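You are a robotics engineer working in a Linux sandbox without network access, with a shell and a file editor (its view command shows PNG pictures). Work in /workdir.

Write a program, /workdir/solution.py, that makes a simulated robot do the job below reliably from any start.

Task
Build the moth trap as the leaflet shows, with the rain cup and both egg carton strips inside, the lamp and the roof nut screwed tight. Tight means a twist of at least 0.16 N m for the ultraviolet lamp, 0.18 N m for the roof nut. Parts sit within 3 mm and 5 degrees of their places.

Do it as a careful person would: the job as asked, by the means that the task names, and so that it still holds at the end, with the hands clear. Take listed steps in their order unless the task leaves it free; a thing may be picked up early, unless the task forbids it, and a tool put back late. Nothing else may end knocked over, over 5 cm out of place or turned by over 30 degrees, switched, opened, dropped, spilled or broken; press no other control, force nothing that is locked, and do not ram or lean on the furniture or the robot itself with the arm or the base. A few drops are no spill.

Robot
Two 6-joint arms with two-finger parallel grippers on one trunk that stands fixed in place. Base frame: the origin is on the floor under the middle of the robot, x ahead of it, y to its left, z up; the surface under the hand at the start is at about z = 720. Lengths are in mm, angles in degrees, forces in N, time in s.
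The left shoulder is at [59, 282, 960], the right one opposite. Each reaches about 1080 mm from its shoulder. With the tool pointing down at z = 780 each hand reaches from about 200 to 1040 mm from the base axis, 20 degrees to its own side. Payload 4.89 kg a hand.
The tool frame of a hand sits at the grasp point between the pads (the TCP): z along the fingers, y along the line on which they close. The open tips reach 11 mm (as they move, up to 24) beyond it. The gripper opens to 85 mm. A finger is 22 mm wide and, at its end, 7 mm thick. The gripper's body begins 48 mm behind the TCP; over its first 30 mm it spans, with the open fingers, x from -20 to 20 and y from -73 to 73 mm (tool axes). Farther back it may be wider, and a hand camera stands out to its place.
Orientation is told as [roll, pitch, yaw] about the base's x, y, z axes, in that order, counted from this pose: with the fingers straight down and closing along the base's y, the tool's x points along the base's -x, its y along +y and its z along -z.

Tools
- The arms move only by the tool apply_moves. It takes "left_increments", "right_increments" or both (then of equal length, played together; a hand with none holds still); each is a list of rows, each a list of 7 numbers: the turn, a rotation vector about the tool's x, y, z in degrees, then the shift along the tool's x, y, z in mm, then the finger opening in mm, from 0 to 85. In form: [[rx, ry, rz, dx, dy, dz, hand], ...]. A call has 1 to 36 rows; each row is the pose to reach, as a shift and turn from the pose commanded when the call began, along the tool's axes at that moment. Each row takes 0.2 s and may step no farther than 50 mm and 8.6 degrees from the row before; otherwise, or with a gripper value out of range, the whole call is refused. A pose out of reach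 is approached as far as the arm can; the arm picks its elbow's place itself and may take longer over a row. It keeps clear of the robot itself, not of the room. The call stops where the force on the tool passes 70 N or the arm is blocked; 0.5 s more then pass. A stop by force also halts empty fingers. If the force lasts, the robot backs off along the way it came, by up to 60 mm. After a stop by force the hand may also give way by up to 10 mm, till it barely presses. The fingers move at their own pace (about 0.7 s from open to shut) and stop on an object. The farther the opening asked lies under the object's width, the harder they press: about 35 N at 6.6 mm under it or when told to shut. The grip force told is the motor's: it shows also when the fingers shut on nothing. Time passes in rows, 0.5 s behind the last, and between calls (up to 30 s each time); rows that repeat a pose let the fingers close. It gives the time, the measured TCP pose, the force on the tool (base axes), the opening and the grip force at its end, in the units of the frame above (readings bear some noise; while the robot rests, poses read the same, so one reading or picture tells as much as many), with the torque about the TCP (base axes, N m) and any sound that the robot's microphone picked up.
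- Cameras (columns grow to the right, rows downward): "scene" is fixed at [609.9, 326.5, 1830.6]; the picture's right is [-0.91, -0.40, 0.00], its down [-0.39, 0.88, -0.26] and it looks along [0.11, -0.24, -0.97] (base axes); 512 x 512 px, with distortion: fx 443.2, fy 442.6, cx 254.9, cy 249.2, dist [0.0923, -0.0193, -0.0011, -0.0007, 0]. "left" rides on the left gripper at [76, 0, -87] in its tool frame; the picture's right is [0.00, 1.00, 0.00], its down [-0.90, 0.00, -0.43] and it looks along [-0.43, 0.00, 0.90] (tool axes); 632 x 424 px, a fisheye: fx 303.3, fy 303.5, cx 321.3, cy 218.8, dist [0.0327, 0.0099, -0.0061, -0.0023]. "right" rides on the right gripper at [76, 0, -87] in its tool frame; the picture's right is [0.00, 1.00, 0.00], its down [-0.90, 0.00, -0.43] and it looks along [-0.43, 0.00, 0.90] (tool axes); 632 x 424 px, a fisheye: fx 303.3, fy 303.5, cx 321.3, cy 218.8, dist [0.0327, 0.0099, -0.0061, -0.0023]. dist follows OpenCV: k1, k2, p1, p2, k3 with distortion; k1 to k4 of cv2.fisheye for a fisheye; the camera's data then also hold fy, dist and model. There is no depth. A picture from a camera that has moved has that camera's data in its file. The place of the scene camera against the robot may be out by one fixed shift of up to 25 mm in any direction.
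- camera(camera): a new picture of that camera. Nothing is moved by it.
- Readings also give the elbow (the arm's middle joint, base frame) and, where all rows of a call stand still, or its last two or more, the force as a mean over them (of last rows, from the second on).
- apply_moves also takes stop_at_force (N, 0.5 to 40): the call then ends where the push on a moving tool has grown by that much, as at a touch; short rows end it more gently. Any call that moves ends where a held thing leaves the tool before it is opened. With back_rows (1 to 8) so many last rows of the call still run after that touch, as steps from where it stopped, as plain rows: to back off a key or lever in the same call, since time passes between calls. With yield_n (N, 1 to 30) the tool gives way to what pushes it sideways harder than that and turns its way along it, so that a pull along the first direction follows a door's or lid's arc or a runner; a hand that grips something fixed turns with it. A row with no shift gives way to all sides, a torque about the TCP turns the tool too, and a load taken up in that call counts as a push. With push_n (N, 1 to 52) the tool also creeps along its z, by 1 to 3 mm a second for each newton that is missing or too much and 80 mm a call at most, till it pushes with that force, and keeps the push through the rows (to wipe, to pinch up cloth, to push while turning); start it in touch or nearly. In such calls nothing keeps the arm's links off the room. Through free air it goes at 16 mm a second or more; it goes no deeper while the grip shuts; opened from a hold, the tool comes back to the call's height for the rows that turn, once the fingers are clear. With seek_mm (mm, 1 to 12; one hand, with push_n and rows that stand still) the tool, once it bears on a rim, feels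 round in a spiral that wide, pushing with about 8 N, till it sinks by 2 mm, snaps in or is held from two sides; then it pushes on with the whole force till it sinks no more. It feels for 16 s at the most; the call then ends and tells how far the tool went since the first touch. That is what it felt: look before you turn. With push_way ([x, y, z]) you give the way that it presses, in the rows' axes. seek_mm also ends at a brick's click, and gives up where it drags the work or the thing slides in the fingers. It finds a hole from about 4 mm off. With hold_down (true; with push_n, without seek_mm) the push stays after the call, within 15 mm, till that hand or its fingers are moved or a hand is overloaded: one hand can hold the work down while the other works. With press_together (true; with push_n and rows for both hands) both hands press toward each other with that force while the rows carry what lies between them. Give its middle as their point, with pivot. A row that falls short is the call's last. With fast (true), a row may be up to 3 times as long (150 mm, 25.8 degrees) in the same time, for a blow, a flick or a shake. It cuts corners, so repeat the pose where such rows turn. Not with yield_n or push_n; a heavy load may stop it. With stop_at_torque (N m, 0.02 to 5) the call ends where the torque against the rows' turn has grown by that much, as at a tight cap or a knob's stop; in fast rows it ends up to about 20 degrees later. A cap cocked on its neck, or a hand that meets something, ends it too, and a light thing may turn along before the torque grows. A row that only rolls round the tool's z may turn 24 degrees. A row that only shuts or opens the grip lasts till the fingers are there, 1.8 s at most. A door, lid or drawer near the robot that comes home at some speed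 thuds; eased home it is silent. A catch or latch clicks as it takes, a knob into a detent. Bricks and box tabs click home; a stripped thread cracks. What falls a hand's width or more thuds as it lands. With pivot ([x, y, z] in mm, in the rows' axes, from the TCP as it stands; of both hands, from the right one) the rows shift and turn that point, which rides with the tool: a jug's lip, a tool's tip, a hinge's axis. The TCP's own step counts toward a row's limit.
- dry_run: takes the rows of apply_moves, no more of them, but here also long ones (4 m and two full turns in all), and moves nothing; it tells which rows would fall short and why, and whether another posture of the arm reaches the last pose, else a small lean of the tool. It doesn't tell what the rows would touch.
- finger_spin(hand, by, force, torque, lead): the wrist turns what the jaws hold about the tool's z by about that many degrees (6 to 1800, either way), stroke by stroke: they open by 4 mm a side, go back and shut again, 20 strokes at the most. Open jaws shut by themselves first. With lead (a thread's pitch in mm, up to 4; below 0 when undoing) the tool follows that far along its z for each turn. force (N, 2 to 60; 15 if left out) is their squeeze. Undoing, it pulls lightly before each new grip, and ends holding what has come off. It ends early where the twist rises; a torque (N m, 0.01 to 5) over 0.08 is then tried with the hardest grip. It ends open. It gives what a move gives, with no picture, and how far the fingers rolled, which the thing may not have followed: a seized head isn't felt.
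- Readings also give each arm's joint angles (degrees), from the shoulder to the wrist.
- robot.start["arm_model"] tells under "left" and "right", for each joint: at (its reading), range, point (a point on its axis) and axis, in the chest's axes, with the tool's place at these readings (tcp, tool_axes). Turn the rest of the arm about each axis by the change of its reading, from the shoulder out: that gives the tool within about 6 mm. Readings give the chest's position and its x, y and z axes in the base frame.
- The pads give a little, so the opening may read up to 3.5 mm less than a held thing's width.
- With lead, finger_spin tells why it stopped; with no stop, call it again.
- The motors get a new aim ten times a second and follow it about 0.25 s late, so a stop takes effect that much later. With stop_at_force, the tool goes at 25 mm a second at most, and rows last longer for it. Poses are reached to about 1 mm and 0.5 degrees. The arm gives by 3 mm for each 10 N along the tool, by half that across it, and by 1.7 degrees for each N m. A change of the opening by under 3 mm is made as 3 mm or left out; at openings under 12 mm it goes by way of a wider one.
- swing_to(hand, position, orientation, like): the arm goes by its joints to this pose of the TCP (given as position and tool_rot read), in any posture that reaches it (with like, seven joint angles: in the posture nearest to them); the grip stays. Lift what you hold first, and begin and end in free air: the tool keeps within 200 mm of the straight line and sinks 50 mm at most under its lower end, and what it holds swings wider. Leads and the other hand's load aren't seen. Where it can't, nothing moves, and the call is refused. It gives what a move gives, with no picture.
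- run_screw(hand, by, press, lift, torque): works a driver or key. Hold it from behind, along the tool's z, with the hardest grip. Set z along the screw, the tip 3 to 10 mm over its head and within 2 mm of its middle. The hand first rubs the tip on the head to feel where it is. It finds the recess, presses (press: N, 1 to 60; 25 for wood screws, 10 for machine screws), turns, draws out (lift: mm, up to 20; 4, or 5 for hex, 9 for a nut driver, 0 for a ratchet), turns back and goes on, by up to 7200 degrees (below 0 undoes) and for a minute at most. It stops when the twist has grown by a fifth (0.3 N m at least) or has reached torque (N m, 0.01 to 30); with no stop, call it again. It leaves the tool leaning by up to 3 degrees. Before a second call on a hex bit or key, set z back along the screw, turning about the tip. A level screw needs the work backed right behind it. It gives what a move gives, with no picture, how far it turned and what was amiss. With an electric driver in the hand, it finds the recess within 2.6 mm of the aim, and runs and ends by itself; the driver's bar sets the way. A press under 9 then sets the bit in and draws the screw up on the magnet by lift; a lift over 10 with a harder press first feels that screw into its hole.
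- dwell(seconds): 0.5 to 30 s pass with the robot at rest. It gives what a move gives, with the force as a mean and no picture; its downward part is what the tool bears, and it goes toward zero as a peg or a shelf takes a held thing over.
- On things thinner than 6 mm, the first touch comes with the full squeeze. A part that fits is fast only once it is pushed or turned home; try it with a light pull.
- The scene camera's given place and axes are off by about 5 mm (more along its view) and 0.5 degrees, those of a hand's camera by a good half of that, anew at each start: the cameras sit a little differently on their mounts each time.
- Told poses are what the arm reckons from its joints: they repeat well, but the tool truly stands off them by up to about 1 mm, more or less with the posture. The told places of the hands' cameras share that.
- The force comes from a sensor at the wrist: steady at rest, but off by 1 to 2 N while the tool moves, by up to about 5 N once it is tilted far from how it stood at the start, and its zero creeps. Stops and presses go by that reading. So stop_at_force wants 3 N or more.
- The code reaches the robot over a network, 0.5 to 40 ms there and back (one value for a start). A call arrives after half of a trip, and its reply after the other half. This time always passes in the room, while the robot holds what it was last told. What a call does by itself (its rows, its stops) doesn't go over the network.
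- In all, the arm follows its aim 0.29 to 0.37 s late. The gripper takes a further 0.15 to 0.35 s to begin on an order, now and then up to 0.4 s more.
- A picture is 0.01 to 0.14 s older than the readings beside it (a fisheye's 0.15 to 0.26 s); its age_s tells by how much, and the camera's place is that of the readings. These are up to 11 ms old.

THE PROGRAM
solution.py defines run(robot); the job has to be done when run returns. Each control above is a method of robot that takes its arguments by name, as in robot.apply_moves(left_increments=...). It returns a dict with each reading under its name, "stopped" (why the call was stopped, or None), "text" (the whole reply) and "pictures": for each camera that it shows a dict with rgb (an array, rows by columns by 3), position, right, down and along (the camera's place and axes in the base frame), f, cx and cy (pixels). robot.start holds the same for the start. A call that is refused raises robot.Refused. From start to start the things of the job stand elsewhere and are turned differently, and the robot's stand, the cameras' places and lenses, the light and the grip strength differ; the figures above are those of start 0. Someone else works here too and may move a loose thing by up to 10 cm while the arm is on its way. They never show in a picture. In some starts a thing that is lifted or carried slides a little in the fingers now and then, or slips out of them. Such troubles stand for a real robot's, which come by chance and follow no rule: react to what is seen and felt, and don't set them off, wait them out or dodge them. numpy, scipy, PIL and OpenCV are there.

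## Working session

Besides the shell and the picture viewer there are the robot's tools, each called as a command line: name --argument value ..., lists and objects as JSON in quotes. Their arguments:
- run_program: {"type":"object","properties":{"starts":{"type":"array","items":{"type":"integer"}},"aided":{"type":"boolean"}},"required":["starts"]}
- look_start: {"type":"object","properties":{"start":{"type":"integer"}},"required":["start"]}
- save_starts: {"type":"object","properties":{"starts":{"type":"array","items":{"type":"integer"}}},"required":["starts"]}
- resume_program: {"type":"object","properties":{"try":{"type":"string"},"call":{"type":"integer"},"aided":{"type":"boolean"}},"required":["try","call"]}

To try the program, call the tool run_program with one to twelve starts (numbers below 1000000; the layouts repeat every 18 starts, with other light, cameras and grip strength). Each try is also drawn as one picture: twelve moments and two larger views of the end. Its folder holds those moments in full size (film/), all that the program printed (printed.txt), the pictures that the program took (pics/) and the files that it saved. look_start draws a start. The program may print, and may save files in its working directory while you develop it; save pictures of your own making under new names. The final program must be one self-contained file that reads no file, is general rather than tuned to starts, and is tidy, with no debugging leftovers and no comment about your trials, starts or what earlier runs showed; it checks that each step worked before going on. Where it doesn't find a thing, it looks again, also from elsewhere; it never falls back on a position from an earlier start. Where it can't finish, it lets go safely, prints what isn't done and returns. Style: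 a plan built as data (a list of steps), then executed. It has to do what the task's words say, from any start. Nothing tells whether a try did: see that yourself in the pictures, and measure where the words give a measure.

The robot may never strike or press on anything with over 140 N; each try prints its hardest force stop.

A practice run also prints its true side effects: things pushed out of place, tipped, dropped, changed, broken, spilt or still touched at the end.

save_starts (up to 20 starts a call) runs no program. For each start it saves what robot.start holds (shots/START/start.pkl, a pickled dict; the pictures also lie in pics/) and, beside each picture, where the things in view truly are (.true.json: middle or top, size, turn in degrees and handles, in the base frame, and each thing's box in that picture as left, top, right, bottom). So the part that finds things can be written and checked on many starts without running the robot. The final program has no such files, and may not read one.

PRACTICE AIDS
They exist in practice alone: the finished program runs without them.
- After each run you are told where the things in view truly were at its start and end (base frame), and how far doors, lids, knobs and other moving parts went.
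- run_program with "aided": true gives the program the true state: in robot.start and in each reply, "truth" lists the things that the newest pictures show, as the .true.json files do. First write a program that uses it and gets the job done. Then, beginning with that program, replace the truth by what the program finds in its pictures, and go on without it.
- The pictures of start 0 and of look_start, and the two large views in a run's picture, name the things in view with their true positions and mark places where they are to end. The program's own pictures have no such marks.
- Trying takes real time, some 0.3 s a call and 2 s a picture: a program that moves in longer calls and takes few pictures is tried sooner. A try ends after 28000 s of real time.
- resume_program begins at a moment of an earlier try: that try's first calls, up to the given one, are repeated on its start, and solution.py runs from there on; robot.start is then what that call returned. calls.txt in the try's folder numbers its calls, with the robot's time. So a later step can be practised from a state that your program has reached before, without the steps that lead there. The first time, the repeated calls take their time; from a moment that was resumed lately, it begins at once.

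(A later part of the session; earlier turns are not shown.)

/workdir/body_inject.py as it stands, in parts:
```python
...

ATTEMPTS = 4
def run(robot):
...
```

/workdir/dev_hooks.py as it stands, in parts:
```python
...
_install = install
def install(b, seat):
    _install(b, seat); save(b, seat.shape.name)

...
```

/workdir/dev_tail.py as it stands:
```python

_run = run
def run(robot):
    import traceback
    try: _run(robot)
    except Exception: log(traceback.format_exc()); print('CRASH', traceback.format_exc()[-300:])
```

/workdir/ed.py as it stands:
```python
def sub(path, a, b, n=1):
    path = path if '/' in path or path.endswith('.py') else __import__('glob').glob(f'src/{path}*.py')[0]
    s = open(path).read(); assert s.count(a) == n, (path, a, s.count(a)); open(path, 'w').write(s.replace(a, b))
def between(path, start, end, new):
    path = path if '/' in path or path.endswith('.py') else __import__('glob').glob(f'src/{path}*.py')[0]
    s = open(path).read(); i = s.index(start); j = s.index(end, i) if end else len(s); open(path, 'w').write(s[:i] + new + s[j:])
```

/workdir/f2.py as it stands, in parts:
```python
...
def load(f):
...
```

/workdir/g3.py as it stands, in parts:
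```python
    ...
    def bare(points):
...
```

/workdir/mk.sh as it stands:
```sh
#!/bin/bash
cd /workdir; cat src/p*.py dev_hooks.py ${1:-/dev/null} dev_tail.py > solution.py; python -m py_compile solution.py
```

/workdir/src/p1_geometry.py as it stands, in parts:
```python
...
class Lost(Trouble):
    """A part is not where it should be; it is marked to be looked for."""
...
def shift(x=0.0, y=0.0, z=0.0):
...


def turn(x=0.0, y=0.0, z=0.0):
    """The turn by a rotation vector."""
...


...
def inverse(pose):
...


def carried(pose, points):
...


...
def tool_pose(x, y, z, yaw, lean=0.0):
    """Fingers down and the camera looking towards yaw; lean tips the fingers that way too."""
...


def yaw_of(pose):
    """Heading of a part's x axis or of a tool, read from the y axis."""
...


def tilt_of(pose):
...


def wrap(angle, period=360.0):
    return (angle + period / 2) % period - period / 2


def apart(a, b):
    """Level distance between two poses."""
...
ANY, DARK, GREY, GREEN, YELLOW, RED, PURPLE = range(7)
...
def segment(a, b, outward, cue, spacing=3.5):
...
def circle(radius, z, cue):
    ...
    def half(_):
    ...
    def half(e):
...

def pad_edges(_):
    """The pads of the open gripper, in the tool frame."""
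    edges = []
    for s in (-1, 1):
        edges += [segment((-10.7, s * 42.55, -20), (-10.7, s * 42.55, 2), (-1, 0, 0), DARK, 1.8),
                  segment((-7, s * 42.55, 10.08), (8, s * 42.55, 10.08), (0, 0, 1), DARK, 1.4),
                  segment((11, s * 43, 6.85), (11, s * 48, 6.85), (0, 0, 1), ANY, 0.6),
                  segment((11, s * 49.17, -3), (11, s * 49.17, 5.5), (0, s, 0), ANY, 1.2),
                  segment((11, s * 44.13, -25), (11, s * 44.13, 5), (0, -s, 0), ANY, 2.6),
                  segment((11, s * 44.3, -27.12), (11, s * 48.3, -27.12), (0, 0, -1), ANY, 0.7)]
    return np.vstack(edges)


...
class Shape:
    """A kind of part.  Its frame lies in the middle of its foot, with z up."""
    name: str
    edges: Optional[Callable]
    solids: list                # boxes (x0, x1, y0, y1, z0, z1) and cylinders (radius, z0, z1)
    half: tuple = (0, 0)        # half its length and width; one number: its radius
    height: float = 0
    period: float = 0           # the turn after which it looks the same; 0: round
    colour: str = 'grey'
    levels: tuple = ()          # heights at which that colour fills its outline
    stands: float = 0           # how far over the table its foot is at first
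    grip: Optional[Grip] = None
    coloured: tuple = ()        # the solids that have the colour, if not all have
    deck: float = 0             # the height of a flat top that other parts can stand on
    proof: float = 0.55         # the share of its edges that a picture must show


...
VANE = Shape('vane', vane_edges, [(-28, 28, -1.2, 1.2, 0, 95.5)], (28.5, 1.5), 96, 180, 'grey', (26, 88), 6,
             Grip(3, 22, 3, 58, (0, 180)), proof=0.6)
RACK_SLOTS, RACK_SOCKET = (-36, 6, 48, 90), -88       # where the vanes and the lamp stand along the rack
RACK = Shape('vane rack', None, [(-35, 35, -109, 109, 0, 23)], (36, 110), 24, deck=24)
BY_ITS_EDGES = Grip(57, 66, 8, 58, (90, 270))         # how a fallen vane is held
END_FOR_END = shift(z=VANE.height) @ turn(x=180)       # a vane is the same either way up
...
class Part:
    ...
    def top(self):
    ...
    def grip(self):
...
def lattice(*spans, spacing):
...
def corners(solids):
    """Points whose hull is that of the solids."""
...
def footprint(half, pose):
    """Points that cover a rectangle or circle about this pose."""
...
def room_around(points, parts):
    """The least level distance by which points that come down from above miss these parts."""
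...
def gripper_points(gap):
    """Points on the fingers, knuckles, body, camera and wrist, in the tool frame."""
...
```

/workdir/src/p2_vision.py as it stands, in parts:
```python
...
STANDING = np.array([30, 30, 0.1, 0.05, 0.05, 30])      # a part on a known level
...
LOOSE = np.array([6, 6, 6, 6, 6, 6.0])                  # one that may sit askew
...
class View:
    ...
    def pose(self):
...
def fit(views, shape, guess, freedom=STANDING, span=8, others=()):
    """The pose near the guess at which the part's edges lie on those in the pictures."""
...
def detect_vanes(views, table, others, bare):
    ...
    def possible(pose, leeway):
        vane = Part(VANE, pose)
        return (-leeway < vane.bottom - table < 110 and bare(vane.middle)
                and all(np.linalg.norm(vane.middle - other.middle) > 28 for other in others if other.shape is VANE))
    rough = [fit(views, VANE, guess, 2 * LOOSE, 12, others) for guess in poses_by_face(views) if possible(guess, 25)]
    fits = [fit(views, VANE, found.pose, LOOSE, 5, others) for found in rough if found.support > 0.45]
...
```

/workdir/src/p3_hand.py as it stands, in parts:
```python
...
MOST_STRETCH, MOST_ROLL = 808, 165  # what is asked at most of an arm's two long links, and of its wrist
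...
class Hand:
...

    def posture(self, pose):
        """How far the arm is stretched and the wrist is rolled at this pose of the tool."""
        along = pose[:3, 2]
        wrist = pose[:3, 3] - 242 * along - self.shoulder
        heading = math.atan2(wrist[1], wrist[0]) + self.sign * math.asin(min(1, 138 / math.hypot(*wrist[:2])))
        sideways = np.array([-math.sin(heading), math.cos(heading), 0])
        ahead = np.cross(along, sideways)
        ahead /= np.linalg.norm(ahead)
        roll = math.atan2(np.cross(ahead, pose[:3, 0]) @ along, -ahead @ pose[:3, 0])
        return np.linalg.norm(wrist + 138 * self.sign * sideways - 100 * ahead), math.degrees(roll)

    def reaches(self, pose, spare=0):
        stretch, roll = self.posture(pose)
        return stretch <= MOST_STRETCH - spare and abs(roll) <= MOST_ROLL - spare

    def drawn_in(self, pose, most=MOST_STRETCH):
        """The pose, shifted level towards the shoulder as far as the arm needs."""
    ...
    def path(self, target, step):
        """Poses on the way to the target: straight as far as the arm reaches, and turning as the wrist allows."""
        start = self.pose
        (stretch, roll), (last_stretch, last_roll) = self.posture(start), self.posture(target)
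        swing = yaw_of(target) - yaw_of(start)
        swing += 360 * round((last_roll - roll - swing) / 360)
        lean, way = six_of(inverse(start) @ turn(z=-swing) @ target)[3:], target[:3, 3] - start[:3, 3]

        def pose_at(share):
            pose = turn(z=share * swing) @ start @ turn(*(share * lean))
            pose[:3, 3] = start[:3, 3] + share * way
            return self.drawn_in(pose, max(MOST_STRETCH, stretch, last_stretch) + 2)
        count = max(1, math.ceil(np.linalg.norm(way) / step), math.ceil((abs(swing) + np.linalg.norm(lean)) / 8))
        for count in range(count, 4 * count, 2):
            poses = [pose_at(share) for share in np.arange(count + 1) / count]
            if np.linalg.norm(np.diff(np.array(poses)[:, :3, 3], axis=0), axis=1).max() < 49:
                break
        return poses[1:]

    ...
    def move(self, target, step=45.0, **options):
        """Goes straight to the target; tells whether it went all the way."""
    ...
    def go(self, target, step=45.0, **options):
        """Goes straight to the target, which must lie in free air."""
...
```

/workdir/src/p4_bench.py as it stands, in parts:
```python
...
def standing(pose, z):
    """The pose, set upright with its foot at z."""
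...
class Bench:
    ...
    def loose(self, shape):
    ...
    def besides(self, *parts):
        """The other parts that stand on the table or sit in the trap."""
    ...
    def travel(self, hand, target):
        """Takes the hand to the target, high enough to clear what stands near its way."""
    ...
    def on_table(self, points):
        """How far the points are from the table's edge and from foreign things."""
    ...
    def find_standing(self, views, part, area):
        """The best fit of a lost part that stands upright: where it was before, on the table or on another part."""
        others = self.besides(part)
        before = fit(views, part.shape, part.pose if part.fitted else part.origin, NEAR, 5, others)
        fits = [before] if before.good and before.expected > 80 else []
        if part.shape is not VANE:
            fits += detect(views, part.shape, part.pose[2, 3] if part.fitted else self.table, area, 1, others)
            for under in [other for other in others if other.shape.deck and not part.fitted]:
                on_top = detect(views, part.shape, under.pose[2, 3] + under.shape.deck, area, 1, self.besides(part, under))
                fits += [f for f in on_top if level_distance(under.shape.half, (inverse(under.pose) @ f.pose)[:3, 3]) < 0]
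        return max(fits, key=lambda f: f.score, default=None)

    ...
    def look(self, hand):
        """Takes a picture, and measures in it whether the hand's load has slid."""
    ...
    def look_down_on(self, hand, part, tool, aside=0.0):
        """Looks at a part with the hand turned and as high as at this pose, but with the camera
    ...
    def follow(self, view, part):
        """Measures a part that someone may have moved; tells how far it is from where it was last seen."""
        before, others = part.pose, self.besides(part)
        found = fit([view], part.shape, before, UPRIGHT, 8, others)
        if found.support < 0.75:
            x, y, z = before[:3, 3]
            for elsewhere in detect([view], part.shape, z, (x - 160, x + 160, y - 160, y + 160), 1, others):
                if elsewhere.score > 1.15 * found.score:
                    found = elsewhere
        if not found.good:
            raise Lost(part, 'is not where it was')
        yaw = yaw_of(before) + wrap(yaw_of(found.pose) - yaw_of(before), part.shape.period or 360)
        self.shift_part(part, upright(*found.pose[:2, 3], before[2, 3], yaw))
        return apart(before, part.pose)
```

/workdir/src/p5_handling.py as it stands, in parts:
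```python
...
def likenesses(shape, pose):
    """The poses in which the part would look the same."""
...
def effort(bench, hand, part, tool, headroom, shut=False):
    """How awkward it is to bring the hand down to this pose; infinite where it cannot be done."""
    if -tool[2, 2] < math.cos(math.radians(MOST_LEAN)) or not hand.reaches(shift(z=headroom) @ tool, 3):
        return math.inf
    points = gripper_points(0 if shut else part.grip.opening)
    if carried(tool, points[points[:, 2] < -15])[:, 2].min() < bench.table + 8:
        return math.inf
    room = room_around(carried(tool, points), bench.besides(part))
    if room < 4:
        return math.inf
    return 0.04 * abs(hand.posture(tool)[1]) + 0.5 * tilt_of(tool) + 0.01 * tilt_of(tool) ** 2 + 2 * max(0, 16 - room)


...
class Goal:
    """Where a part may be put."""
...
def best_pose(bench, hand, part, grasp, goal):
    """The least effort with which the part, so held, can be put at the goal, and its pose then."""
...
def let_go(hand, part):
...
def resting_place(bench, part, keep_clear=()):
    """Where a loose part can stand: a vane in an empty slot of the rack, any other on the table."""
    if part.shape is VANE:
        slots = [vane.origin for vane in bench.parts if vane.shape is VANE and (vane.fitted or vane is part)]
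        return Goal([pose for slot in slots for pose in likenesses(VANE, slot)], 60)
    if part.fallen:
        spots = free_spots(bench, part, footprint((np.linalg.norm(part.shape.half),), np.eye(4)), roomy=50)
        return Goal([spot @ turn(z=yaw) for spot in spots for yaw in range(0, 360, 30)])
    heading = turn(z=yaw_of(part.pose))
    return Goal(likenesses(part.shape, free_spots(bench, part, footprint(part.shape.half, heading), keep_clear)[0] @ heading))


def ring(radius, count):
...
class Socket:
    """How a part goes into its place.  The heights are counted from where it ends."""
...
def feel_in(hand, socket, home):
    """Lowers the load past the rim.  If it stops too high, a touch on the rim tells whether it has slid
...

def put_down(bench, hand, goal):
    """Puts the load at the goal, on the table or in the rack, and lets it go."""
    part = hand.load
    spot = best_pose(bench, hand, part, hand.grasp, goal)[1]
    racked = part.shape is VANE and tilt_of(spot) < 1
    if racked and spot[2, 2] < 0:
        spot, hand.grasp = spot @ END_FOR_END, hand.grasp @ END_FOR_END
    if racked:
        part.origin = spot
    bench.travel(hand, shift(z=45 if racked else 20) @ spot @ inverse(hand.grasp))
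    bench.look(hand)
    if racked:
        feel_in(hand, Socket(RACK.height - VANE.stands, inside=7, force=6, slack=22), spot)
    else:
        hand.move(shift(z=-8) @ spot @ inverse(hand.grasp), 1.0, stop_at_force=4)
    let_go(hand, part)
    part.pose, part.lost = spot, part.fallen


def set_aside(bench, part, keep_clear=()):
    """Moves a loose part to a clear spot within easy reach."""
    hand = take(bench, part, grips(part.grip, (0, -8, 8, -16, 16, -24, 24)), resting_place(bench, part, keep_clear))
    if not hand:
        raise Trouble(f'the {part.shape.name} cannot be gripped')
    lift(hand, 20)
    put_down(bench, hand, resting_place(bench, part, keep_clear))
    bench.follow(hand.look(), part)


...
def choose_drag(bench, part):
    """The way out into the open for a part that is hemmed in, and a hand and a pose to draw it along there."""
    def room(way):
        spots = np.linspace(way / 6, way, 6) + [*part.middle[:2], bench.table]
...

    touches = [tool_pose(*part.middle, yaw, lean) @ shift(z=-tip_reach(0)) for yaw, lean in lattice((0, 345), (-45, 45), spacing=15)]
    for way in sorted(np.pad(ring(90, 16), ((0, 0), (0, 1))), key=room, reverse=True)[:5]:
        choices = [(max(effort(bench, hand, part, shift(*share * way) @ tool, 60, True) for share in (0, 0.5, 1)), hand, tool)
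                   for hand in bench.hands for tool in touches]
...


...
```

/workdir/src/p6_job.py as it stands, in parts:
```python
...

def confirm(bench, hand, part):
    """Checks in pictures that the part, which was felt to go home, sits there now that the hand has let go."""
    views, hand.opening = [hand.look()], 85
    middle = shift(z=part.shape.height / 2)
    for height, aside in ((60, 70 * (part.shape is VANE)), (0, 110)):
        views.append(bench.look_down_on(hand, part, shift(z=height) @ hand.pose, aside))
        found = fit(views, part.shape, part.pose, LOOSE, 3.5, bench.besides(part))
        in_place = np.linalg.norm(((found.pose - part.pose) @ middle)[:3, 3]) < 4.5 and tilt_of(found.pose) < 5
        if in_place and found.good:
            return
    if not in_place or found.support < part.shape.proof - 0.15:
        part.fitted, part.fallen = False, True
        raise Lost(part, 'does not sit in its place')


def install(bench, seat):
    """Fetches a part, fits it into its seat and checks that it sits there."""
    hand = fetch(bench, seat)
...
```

View /workdir/v/m.png

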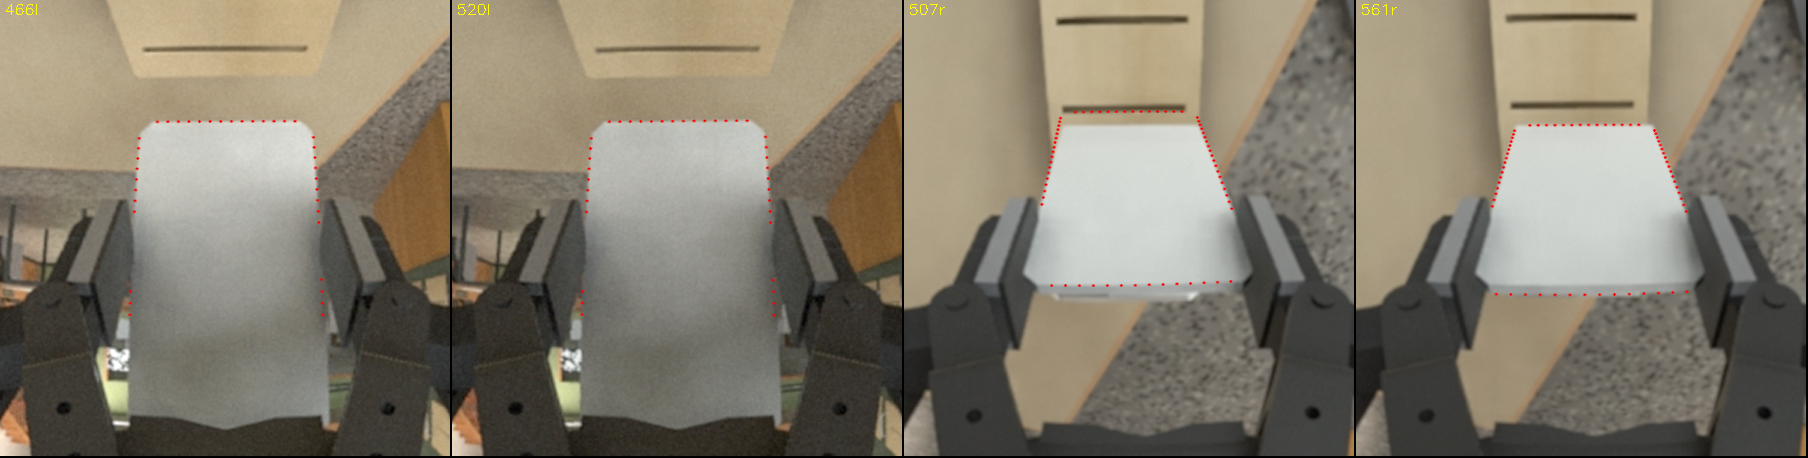

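```bash
cd /workdir && rm -rf src_v5 && cp -r src src_v5 && cat > e8.py <<'EOF'
from ed import *
# rack edges
sub('p1', '''def pad_edges(_):''', '''def rack_edges(_):
    """The slots and the socket in the rack's top."""
    edges = [circle(7, 24, DARK) + np.r_[0, RACK_SOCKET, np.zeros(8)]]
    for y, s in [(y, s) for y in RACK_SLOTS for s in (-1, 1)]:
        edges += [segment((-26, y + s * 1.9, 24), (26, y + s * 1.9, 24), (0, s, 0), DARK),
                  segment((s * 29.7, y - 1, 24), (s * 29.7, y + 1, 24), (s, 0, 0), DARK, 0.7)]
    return np.vstack(edges)


def pad_edges(_):''')
sub('p1', "Shape('vane rack', None, [(-35, 35, -109, 109, 0, 23)], (36, 110), 24, deck=24)", "Shape('vane rack', rack_edges, [(-35, 35, -109, 109, 0, 23)], (36, 110), 24, deck=24)")
sub('p1', "    edges: Optional[Callable]\n", "    edges: Callable             # gives its edge samples, as seen from a point\n")
# attitude
sub('p1', '''def wrap(angle''', '''def twist_and_tip(tool):
    """A tool's attitude as a turn about the vertical, and the rotation vector that then tips it."""
    axis = np.cross([0, 0, -1], tool[:3, 2])
    tip = axis * tilt_of(tool) / max(1e-9, np.linalg.norm(axis))
    return yaw_of(turn(*-tip) @ tool), tip


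def wrap(angle''')
between('p3', "        swing = yaw_of(target) - yaw_of(start)", "        for count in range(count", '''        (twist, tip), (last_twist, last_tip) = twist_and_tip(start), twist_and_tip(target)
        swing = last_roll - roll + wrap(last_twist - twist - last_roll + roll)
        way = (target - start)[:3, 3]

        def pose_at(share):
            attitude = turn(*(tip + share * (last_tip - tip))) @ tool_pose(0, 0, 0, twist + share * swing)
            return self.drawn_in(shift(*(start[:3, 3] + share * way)) @ attitude, max(MOST_STRETCH, stretch, last_stretch) + 2)
        count = max(1, math.ceil(np.linalg.norm(way) / step), math.ceil((abs(swing) + np.linalg.norm(last_tip - tip)) / 8))
''')
between('p3', "    def posture(self", "    def reaches(", '''    def wrist(self, pose):
        """The wrist's three joints at this pose of the tool, from the tool inwards."""
        along = pose[:3, 2]
        first = pose[:3, 3] - 242 * along
        x, y, _ = first - self.shoulder
        heading = math.atan2(y, x) + self.sign * math.asin(min(1, 138 / math.hypot(x, y)))
        sideways = np.array([-math.sin(heading), math.cos(heading), 0])
        ahead = np.cross(along, sideways)
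        second = first - 100 * ahead / np.linalg.norm(ahead)
        return first, second, second + 138 * self.sign * sideways

    def posture(self, pose):
        """How far the arm is stretched and the wrist is rolled at this pose of the tool."""
        first, second, third = self.wrist(pose)
        roll = math.atan2(np.cross(first - second, pose[:3, 0]) @ pose[:3, 2], (second - first) @ pose[:3, 0])
        return np.linalg.norm(third - self.shoulder), math.degrees(roll)

    def underside(self, pose):
        """Points under the wrist and the forearm at this pose of the tool."""
        first, second, third = self.wrist(pose)
        span = np.linalg.norm(third - self.shoulder)
        elbow = (third + self.shoulder) / 2 + [0, 0, math.sqrt(max(0, 410 ** 2 - span ** 2 / 4))]
        line = np.vstack([np.linspace(a, b, count) for a, b, count in ((first, second, 3), (second, third, 4), (third, elbow, 10))])
        return (line[:, None] + lattice((-36, 36), (-36, 36), (-42, -42), spacing=36)).reshape(-1, 3)

''')
sub('p5', '''    points = gripper_points(0 if shut else part.grip.opening)
    if carried(tool, points[points[:, 2] < -15])[:, 2].min() < bench.table + 8:
        return math.inf
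    room = room_around(carried(tool, points), bench.besides(part))
''', '''    points = gripper_points(0 if shut else part.grip.opening)
    if carried(tool, points[points[:, 2] < -15])[:, 2].min() < bench.table + 8:
        return math.inf
    points = np.vstack([carried(tool, points)] + [hand.underside(tool)] * (tilt_of(tool) > 20))
    room = room_around(points, bench.besides(part))
''')
sub('p5', "lattice((0, 345), (-45, 45), spacing=15)]\n    for way", "lattice((0, 345), (-56, 56), spacing=15)]\n    for way")
# vanes that lie
sub('p2', '''        return (-leeway < vane.bottom - table < 110 and bare(vane.middle)
                and all(np.linalg.norm(vane.middle - other.middle) > 28 for other in others if other.shape is VANE))
''', '''        borne = vane.bottom < table + leeway or room_around(carried(shift(z=-leeway) @ pose, corners(VANE.solids)), others) < leeway
        return (borne and vane.bottom > table - leeway and bare(vane.middle)
                and all(np.linalg.norm(vane.middle - other.middle) > 14 for other in others if other.shape is VANE))
''')
sub('p2', "carried(shift(z=-leeway) @ pose, corners(VANE.solids))", "footprint((VANE.half[0], 48), pose @ shift(z=48) @ turn(x=90)) - [0, 0, leeway]")
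sub('p4', "before.good and before.expected > 80", "before.good and before.count > 70")
sub('p4', "        if found.support < 0.75:\n", "        if found.support < 0.75 and part.shape is not VANE:\n")
sub('p4', "                if elsewhere.score > 1.15 * found.score:", "                if elsewhere.score > 1.15 * found.score and self.on_table(elsewhere.pose[:3, 3]) > 0:")
# slots
sub('p5', '''        slots = [vane.origin for vane in bench.parts if vane.shape is VANE and (vane.fitted or vane is part)]
        return Goal([pose for slot in slots for pose in likenesses(VANE, slot)], 60)
''', '''        slots = [bench.loose(RACK)[0].pose @ shift(0, y, VANE.stands) for y in RACK_SLOTS]
        vanes = [other for other in bench.besides(part) if other.shape is VANE]
        return Goal([pose for slot in slots for pose in likenesses(VANE, slot) if all(apart(slot, v.pose) > 20 for v in vanes)], 60)
''')
between('p5', "def put_down(", "def set_aside(", '''def rack_vane(bench, hand, slot):
    """Lowers the held vane into a slot of the rack, after measuring both; gives the vane's pose there."""
    rack = bench.loose(RACK)[0]
    if slot[2, 2] < 0:
        slot, hand.grasp = slot @ END_FOR_END, hand.grasp @ END_FOR_END
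    slot = inverse(rack.pose) @ slot
    bench.travel(hand, shift(z=45) @ rack.pose @ slot @ inverse(hand.grasp))
    view = hand.look()
    if hand.load.fallen:
        held = max((fit([view], VANE, view.tool @ hand.grasp, LOOSE / 2, span) for span in (5, 8)), key=lambda f: f.score)
        if held.support > 0.8:
            hand.grasp = inverse(view.tool) @ held.pose
    view.held = Part(VANE, view.tool @ hand.grasp)
    found = fit([view], RACK, rack.pose, STANDING, 12, bench.besides(rack))
    if found.good:
        rack.pose = standing(found.pose, bench.table)
    feel_in(hand, Socket(RACK.height - VANE.stands, inside=7, force=6, slack=22), rack.pose @ slot)
    return rack.pose @ slot


def put_down(bench, hand, goal):
    """Puts the load at the goal, on the table or in the rack, and lets it go."""
    part = hand.load
    spot = best_pose(bench, hand, part, hand.grasp, goal)[1]
    if part.shape is VANE and tilt_of(spot) < 1:
        spot = part.origin = rack_vane(bench, hand, spot)
    else:
        bench.travel(hand, shift(z=20) @ spot @ inverse(hand.grasp))
        bench.look(hand)
        hand.move(shift(z=-8) @ spot @ inverse(hand.grasp), 1.0, stop_at_force=4)
    let_go(hand, part)
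    part.pose, part.lost = spot, part.fallen


''')
between('p6', "def confirm(", "def install(", '''def confirm(bench, hand, part):
    """Checks in pictures that the part, which was felt to go home, sits there now that the hand has let go."""
    views, hand.opening = [hand.look()], 85
    for height, aside, limit in ((60, 70 * (part.shape is VANE), 3), (0, 110, 6)):
        views.append(bench.look_down_on(hand, part, shift(z=height) @ hand.pose, aside))
        fits = [fit(views, part.shape, part.pose @ turn(*tip), LOOSE, 3.5, bench.besides(part)) for tip in [(0, 0)] + ring(2, 4)]
        found = max(fits, key=lambda f: f.score)
        x, y, z = Part(part.shape, found.pose).middle - part.middle
        in_place = math.hypot(x, y, max(z, 0)) < limit and tilt_of(found.pose) < limit + 1     # it cannot be under its seat
        if in_place and found.good:
            return
    if not in_place or found.support < part.shape.proof - 0.15:
        part.fitted, part.fallen = False, True
        raise Lost(part, 'does not sit in its place')


''')
EOF
python e8.py && ./mk.sh && grep -n "borne" src/p2_vision.py
```

```text
393:        borne = vane.bottom < table + leeway or room_around(footprint((VANE.half[0], 48), pose @ shift(z=48) @ turn(x=90)) - [0, 0, leeway], others) < leeway
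394:        return (borne and vane.bottom > table - leeway and bare(vane.middle)
```

```bash
cd /workdir && python - <<'EOF'
from ed import *
between('p2', "        vane = Part(VANE, pose)\n        borne", "        return (borne", '''        vane, face = Part(VANE, pose), carried(pose, lattice((-28, 28), (0, 0), (0, 96), spacing=12))
        borne = vane.bottom < table + leeway or room_around(face - [0, 0, leeway], others) < leeway
''')
EOF
./mk.sh && python f2.py 030_start48:417 030_start48:500 030_start47:213 030_start45:246 030_start45:362 030_start45:379 030_start45:452 030_start45:746 030_start48:215 030_start48:291 030_start49:186 030_start49:212 030_start49:332 030_start49:347 030_start49:999 030_start49:1020 2>&1 | grep -v "fit " | cut -c1-140
```

```text
030_start48:417
! locate vane True fallen [700.1 383.1 786. ] tilt 158 9s
! choose 196 8 1s ('left', 'lean', 22, 0, 'to', array([695., 366., 821.]), 0)
  -> 
030_start48:500
! locate vane False fallen [695.  368.1 774.3] tilt 0 2s
030_start47:213
! locate ultraviolet lamp True fallen [1053.3   -0.2  735. ] tilt 94 6s
! choose 398 120 0s None
! choose 398 40 0s None
! choose 398 36 0s None
! choose 0 36 0s None
  -> the ultraviolet lamp cannot be gripped where it lies
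030_start45:246
! locate vane True fallen [755.3 253.8 739.4] tilt 111 10s
! choose 292 4 1s ('left', 'lean', 29, 40, 'to', array([691., 343., 822.]), 0)
  -> 
030_start45:362
! locate vane True fallen [761.1 242.7 723.1] tilt 90 9s
! choose 324 12 1s None
! choose 324 80 3s ('left', 'lean', 2, 2, 'to', array([793., 569., 722.]), 90)
  -> 
030_start45:379
! locate vane True fallen [783.  412.1 723.3] tilt 90 7s
! choose 324 12 1s ('left', 'lean', 46, 44, 'to', array([679., 426., 726.]), 0)
  -> 
030_start45:452
! locate vane True fallen [701.6 209.1 723.1] tilt 89 15s
! choose 324 16 1s ('left', 'lean', 46, 44, 'to', array([674., 468., 822.]), 0)
  -> 
030_start45:746
! locate roof nut True fallen [787.4  67.7 919.6] tilt 43 5s
! choose 194 120 1s ('left', 'lean', 10, 44, 'to', array([790., 426., 720.]), 0)
  -> 
030_start48:215
! locate ultraviolet lamp True fallen [761.2 104.2 821. ] tilt 70 10s
! choose 348 120 5s ('left', 'lean', 18, 52, 'to', array([655., -97., 719.]), 0)
  -> 
030_start48:291
! locate vane True fallen [646.2 212.5 736.6] tilt 71 11s
! choose 300 4 1s ('left', 'lean', 53, 56, 'to', array([683., 326., 821.]), 0)
  -> 
030_start49:186
! locate ultraviolet lamp True fallen [664.4 125.7 781.4] tilt 144 8s
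! choose 472 120 2s None
! choose 472 40 3s ('right', 'lean', 20, 34, 'to', array([737., 246., 734.]), 90)
  -> 
030_start49:212
! locate ultraviolet lamp True fallen [780.7 261.7 735.1] tilt 91 11s
! choose 398 120 3s ('left', 'lean', 39, 52, 'to', array([700., 336., 720.]), 0)
  -> 
030_start49:332
! locate vane True fallen [602.1 250.7 792.7] tilt 180 9s
! choose 196 8 1s ('left', 'lean', 0, 0, 'to', array([623., 222., 822.]), 0)
  -> 
030_start49:347
! locate vane True fallen [600.4 251.7 746.9] tilt 91 10s
! choose 324 8 1s ('left', 'lean', 34, 56, 'to', array([610., 262., 726.]), 0)
  -> 
030_start49:999
! locate roof nut True fallen [ 810.6 -479.5  728.1] tilt 177 5s
! choose 350 120 1s None
! choose 350 40 1s None
! choose 350 36 1s ('right', 'lean', 3, 3, 'to', array([ 850., -425.,  737.]), 3)
  -> 
030_start49:1020
! locate roof nut True fallen [ 810.6 -479.5  728.2] tilt 177 6s
! choose 350 120 1s None
! choose 350 40 1s None
! choose 350 36 1s ('right', 'lean', 3, 3, 'to', array([ 880., -500.,  737.]), 3)
  -> 
```

```bash
cd /workdir && sed -i 's/^CHANCE = .*/CHANCE = {CUP: .15, STRIP: .1, LID: .15, LAMP: .3, VANE: .5, ROOF: .3, NUT: .5}/; s/^ATTEMPTS = 4/ATTEMPTS = 5/' body_inject.py && ./mk.sh body_inject.py
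```

```text
(no output)
```

run_program --starts '[50,51,52,53,54,55]' --aided true

```text
start 50: the program ran to its end; ended at 956 s after 520 calls; force stops 0; side effects: none; picture: runs/031_start50/film.png
truly, at the start (base frame, mm): moth trap tub middle [841.0, 78.0, 757.0], turned 154.0 degrees; egg carton strip middle [663.0, 123.0, 740.0], turned -99.0 degrees; egg carton strip middle [764.0, -351.0, 740.0], turned 145.0 degrees; rain cup middle [681.0, -121.0, 737.0], turned 144.0 degrees; funnel lid middle [995.0, 425.0, 748.0], turned -113.0 degrees; vane middle [768.0, 516.0, 774.0], turned -107.0 degrees; vane middle [756.0, 476.0, 774.0], turned -107.0 degrees; vane middle [743.0, 436.0, 774.0], turned -107.0 degrees; vane middle [730.0, 396.0, 774.0], turned -107.0 degrees; rain roof middle [876.0, -156.0, 730.0], turned -104.0 degrees; ultraviolet lamp middle [715.0, 346.0, 793.0], turned -107.0 degrees; roof nut middle [899.0, -292.0, 728.0], turned 163.0 degrees; vane rack middle [741.0, 430.0, 732.0], turned -107.0 degrees
truly, at the end (base frame, mm): moth trap tub middle [805.0, 68.0, 757.0], turned 140.0 degrees; egg carton strip middle [699.0, 188.0, 740.0], turned -130.0 degrees; egg carton strip middle [764.0, -351.0, 740.0], turned 145.0 degrees; rain cup middle [805.0, 69.0, 741.0], turned -179.0 degrees; funnel lid middle [995.0, 425.0, 748.0], turned -113.0 degrees; vane middle [768.0, 516.0, 774.0], turned -107.0 degrees; vane middle [756.0, 476.0, 774.0], turned -107.0 degrees; vane middle [743.0, 436.0, 774.0], turned -107.0 degrees; vane middle [730.0, 396.0, 774.0], turned -107.0 degrees; rain roof middle [876.0, -156.0, 730.0], turned -104.0 degrees; ultraviolet lamp middle [715.0, 346.0, 793.0],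 turned -107.0 degrees; roof nut middle [899.0, -292.0, 728.0], turned 163.0 degrees; vane rack middle [741.0, 430.0, 732.0], turned -107.0 degrees
set the rain cup on its peg: the tub is not where it was
set the rain cup on its peg: the left arm was stopped: stopped in row 6 (left hand): the held thing left the tool; the commanded pose is now the measured one
set the rain cup on its peg: the rain cup is not where it was
lay egg carton strip 1 in its fence: the egg carton strip slipped out of the fingers
lay egg carton strip 1 in its fence: the egg carton strip does not go into its place
lay egg carton strip 1 in its fence: the egg carton strip does not go into its place
lay egg carton strip 1 in its fence: the egg carton strip does not go into its place
lay egg carton strip 1 in its fence: the egg carton strip does not go into its place
FAILED lay egg carton strip 1 in its fence

start 51: the program ran to its end; ended at 1426 s after 764 calls; force stops 0; side effects: none; picture: runs/031_start51/film.png
truly, at the start (base frame, mm): moth trap tub middle [835.0, 176.0, 757.0], turned 96.0 degrees; egg carton strip middle [782.0, -79.0, 740.0], turned 62.0 degrees; egg carton strip middle [790.0, -253.0, 740.0], turned 93.0 degrees; rain cup middle [697.0, -140.0, 737.0], turned 91.0 degrees; funnel lid middle [838.0, 399.0, 748.0], turned -178.0 degrees; vane middle [674.0, 553.0, 774.0], turned -87.0 degrees; vane middle [676.0, 511.0, 774.0], turned -87.0 degrees; vane middle [679.0, 469.0, 774.0], turned -87.0 degrees; vane middle [681.0, 427.0, 774.0], turned -87.0 degrees; rain roof middle [932.0, -83.0, 730.0], turned 174.0 degrees; ultraviolet lamp middle [684.0, 375.0, 793.0], turned -87.0 degrees; roof nut middle [983.0, -296.0, 728.0], turned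 13.0 degrees; vane rack middle [679.0, 463.0, 732.0], turned -87.0 degrees
truly, at the end (base frame, mm): moth trap tub middle [745.0, 63.0, 757.0], turned 81.0 degrees; rain cup middle [745.0, 63.0, 741.0], turned 111.0 degrees; funnel lid middle [745.0, 62.0, 796.0], turned 171.0 degrees; vane middle [737.0, 11.0, 846.0], turned 171.0 degrees; vane middle [695.0, 71.0, 846.0], turned 81.0 degrees; vane middle [754.0, 113.0, 846.0], turned -9.0 degrees; vane middle [796.0, 54.0, 846.0], turned -99.0 degrees; rain roof middle [746.0, 62.0, 914.0], turned -171.0 degrees; ultraviolet lamp middle [745.0, 62.0, 873.0], turned 130.0 degrees; roof nut middle [768.0, -643.0, 731.0], turned 35.0 degrees; vane rack middle [677.0, 462.0, 732.0], turned -88.0 degrees
screw the lamp in tight: the ultraviolet lamp slipped out of the fingers
stand vane 2 in its slot: the vane slipped out of the fingers
stand vane 3 in its slot: the vane slipped out of the fingers
screw the roof nut on tight: the roof nut slipped out of the fingers
screw the roof nut on tight: the roof nut was not found again
screw the roof nut on tight: the roof nut was not found again
screw the roof nut on tight: the roof nut was not found again
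screw the roof nut on tight: the roof nut was not found again
FAILED screw the roof nut on tight

start 52: the program ran to its end; ended at 1738 s after 843 calls; force stops 0; side effects: none; picture: runs/031_start52/film.png
truly, at the start (base frame, mm): moth trap tub middle [909.0, 115.0, 757.0], turned -31.0 degrees; egg carton strip middle [655.0, 46.0, 740.0], turned -161.0 degrees; egg carton strip middle [686.0, -259.0, 740.0], turned 88.0 degrees; rain cup middle [706.0, -360.0, 737.0], turned -4.0 degrees; funnel lid middle [899.0, 423.0, 748.0], turned -14.0 degrees; vane middle [663.0, 356.0, 774.0], turned -89.0 degrees; vane middle [664.0, 314.0, 774.0], turned -89.0 degrees; vane middle [665.0, 272.0, 774.0], turned -89.0 degrees; vane middle [666.0, 230.0, 774.0], turned -89.0 degrees; rain roof middle [862.0, -125.0, 730.0], turned -87.0 degrees; ultraviolet lamp middle [667.0, 178.0, 793.0], turned -89.0 degrees; roof nut middle [868.0, -283.0, 728.0], turned -158.0 degrees; vane rack middle [665.0, 266.0, 732.0], turned -89.0 degrees
truly, at the end (base frame, mm): moth trap tub middle [730.0, 34.0, 757.0], turned -68.0 degrees; egg carton strip middle [777.0, 53.0, 744.0], turned 112.0 degrees; rain cup middle [730.0, 34.0, 741.0], turned 17.0 degrees; funnel lid middle [731.0, 34.0, 796.0], turned -68.0 degrees; vane middle [748.0, -15.0, 846.0], turned -158.0 degrees; vane middle [665.0, 277.0, 792.0], turned 93.0 degrees; vane middle [711.0, 81.0, 846.0], turned -158.0 degrees; vane middle [779.0, 51.0, 846.0], turned -68.0 degrees; rain roof middle [730.0, 33.0, 914.0], turned -70.0 degrees; ultraviolet lamp middle [731.0, 34.0, 873.0], turned -90.0 degrees; roof nut middle [731.0, 34.0, 932.0], turned -115.0 degrees; vane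 rack middle [665.0, 266.0, 732.0], turned -89.0 degrees
bring the tub within reach: the egg carton strip slipped out of the fingers
stand vane 1 in its slot: the vane slipped out of the fingers
stand vane 3 in its slot: the vane slipped out of the fingers
stand vane 3 in its slot: the vane does not go into its place
stand vane 3 in its slot: the vane does not go into its place
stand vane 3 in its slot: the vane does not go into its place
stand vane 3 in its slot: the vane does not go into its place
FAILED stand vane 3 in its slot
clear: the vane does not go into its place
stand vane 4 in its slot: the vane slipped out of the fingers
screw the roof nut on tight: the roof nut slipped out of the fingers

start 53: the program ran to its end; ended at 583 s after 266 calls; force stops 0; side effects: none; picture: runs/031_start53/film.png
truly, at the start (base frame, mm): moth trap tub middle [829.0, 29.0, 757.0], turned -167.0 degrees; egg carton strip middle [665.0, -143.0, 740.0], turned 96.0 degrees; egg carton strip middle [727.0, -425.0, 740.0], turned 66.0 degrees; rain cup middle [636.0, -318.0, 737.0], turned -24.0 degrees; funnel lid middle [945.0, 256.0, 748.0], turned -1.0 degrees; vane middle [689.0, 435.0, 774.0], turned -64.0 degrees; vane middle [708.0, 397.0, 774.0], turned -64.0 degrees; vane middle [726.0, 360.0, 774.0], turned -64.0 degrees; vane middle [745.0, 322.0, 774.0], turned -64.0 degrees; rain roof middle [832.0, -194.0, 730.0], turned -13.0 degrees; ultraviolet lamp middle [768.0, 276.0, 793.0], turned -64.0 degrees; roof nut middle [894.0, -432.0, 728.0], turned -6.0 degrees; vane rack middle [729.0, 354.0, 732.0], turned -64.0 degrees
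truly, at the end (base frame, mm): moth trap tub middle [747.0, 50.0, 757.0], turned -152.0 degrees; egg carton strip middle [724.0, 93.0, 744.0], turned 28.0 degrees; rain cup middle [747.0, 50.0, 741.0], turned 2.0 degrees; funnel lid middle [747.0, 50.0, 796.0], turned -62.0 degrees; vane middle [689.0, 435.0, 774.0], turned -64.0 degrees; vane middle [708.0, 397.0, 774.0], turned -64.0 degrees; vane middle [726.0, 360.0, 774.0], turned -64.0 degrees; vane middle [745.0, 322.0, 774.0], turned -64.0 degrees; rain roof middle [832.0, -194.0, 730.0], turned -13.0 degrees; ultraviolet lamp middle [763.0, 98.0, 793.0], turned -15.0 degrees; roof nut middle [894.0, -432.0, 728.0], turned -6.0 degrees; vane rack middle [729.0, 354.0, 732.0], turned -64.0 degrees
press the funnel lid on: the funnel lid slipped out of the fingers
screw the lamp in tight: the ultraviolet lamp slipped out of the fingers
screw the lamp in tight: the ultraviolet lamp cannot be gripped where it lies
screw the lamp in tight: the ultraviolet lamp cannot be gripped where it lies
screw the lamp in tight: the ultraviolet lamp cannot be gripped where it lies
screw the lamp in tight: the ultraviolet lamp cannot be gripped where it lies
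FAILED screw the lamp in tight

start 54: the program ran to its end; ended at 1716 s after 736 calls; force stops 0; side effects: trap vane on the floor; picture: runs/031_start54/film.png
truly, at the start (base frame, mm): moth trap tub middle [901.0, 143.0, 757.0], turned 57.0 degrees; egg carton strip middle [726.0, 158.0, 740.0], turned -110.0 degrees; egg carton strip middle [986.0, -271.0, 740.0], turned 92.0 degrees; rain cup middle [678.0, -334.0, 737.0], turned -7.0 degrees; funnel lid middle [906.0, 423.0, 748.0], turned -10.0 degrees; vane middle [722.0, 514.0, 774.0], turned -97.0 degrees; vane middle [718.0, 472.0, 774.0], turned -97.0 degrees; vane middle [713.0, 430.0, 774.0], turned -97.0 degrees; vane middle [708.0, 389.0, 774.0], turned -97.0 degrees; rain roof middle [780.0, -104.0, 730.0], turned -88.0 degrees; ultraviolet lamp middle [702.0, 337.0, 793.0], turned -97.0 degrees; roof nut middle [855.0, -316.0, 728.0], turned 81.0 degrees; vane rack middle [712.0, 424.0, 732.0], turned -97.0 degrees
truly, at the end (base frame, mm): moth trap tub middle [762.0, 62.0, 757.0], turned 25.0 degrees; egg carton strip middle [782.0, 15.0, 744.0], turned -155.0 degrees; egg carton strip middle [741.0, 106.0, 744.0], turned 25.0 degrees; rain cup middle [761.0, 62.0, 741.0], turned 14.0 degrees; funnel lid middle [762.0, 62.0, 796.0], turned 25.0 degrees; vane middle [809.0, 83.0, 846.0], turned -65.0 degrees; vane middle [71.0, 580.0, 1.0], turned -67.0 degrees; vane middle [716.0, 40.0, 846.0], turned -65.0 degrees; vane middle [741.0, 109.0, 846.0], turned -155.0 degrees; rain roof middle [762.0, 61.0, 914.0], turned -71.0 degrees; ultraviolet lamp middle [762.0, 62.0, 873.0], turned -126.0 degrees; roof nut middle [762.0, 62.0, 932.0], turned 74.0 degrees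; vane rack middle [712.0, 425.0, 732.0], turned -97.0 degrees
stand vane 2 in its slot: the vane slipped out of the fingers
stand vane 3 in its slot: the vane slipped out of the fingers
stand vane 3 in its slot: the vane was not found again
stand vane 3 in its slot: the vane was not found again
stand vane 3 in its slot: the vane was not found again
stand vane 3 in its slot: the vane was not found again
FAILED stand vane 3 in its slot
stand vane 4 in its slot: the vane slipped out of the fingers
put the roof on: the ultraviolet lamp is not where it was
screw the roof nut on tight: the roof nut slipped out of the fingers

start 55: the program ran to its end; ended at 2003 s after 871 calls; force stops 0; side effects: trap vane on the floor; picture: runs/031_start55/film.png
truly, at the start (base frame, mm): moth trap tub middle [921.0, -117.0, 757.0], turned 92.0 degrees; egg carton strip middle [882.0, -370.0, 740.0], turned -74.0 degrees; egg carton strip middle [736.0, -341.0, 740.0], turned 117.0 degrees; rain cup middle [627.0, -355.0, 737.0], turned -87.0 degrees; funnel lid middle [836.0, 225.0, 748.0], turned 94.0 degrees; vane middle [677.0, 291.0, 774.0], turned -94.0 degrees; vane middle [674.0, 249.0, 774.0], turned -94.0 degrees; vane middle [672.0, 208.0, 774.0], turned -94.0 degrees; vane middle [669.0, 166.0, 774.0], turned -94.0 degrees; rain roof middle [686.0, -113.0, 730.0], turned 120.0 degrees; ultraviolet lamp middle [665.0, 114.0, 793.0], turned -94.0 degrees; roof nut middle [752.0, -448.0, 728.0], turned 49.0 degrees; vane rack middle [671.0, 202.0, 732.0], turned -94.0 degrees
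truly, at the end (base frame, mm): moth trap tub middle [685.0, -41.0, 757.0], turned 87.0 degrees; rain cup middle [685.0, -41.0, 741.0], turned -129.0 degrees; funnel lid middle [685.0, -41.0, 796.0], turned 87.0 degrees; vane middle [11.0, 418.0, 1.0], turned 173.0 degrees; vane middle [633.0, -39.0, 846.0], turned -93.0 degrees; vane middle [688.0, 10.0, 846.0], turned 177.0 degrees; vane middle [737.0, -44.0, 846.0], turned -93.0 degrees; rain roof middle [684.0, -42.0, 914.0], turned 103.0 degrees; ultraviolet lamp middle [685.0, -41.0, 873.0], turned -27.0 degrees; roof nut middle [685.0, -41.0, 932.0], turned 52.0 degrees
set the rain cup on its peg: the rain cup slipped out of the fingers
lay egg carton strip 2 in its fence: the egg carton strip slipped out of the fingers
screw the lamp in tight: the ultraviolet lamp slipped out of the fingers
stand vane 1 in its slot: the vane slipped out of the fingers
stand vane 3 in its slot: the vane slipped out of the fingers
stand vane 4 in its slot: the vane slipped out of the fingers
stand vane 4 in its slot: the vane was not found again
stand vane 4 in its slot: the vane was not found again
stand vane 4 in its slot: the vane was not found again
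stand vane 4 in its slot: the vane was not found again
FAILED stand vane 4 in its slot
```

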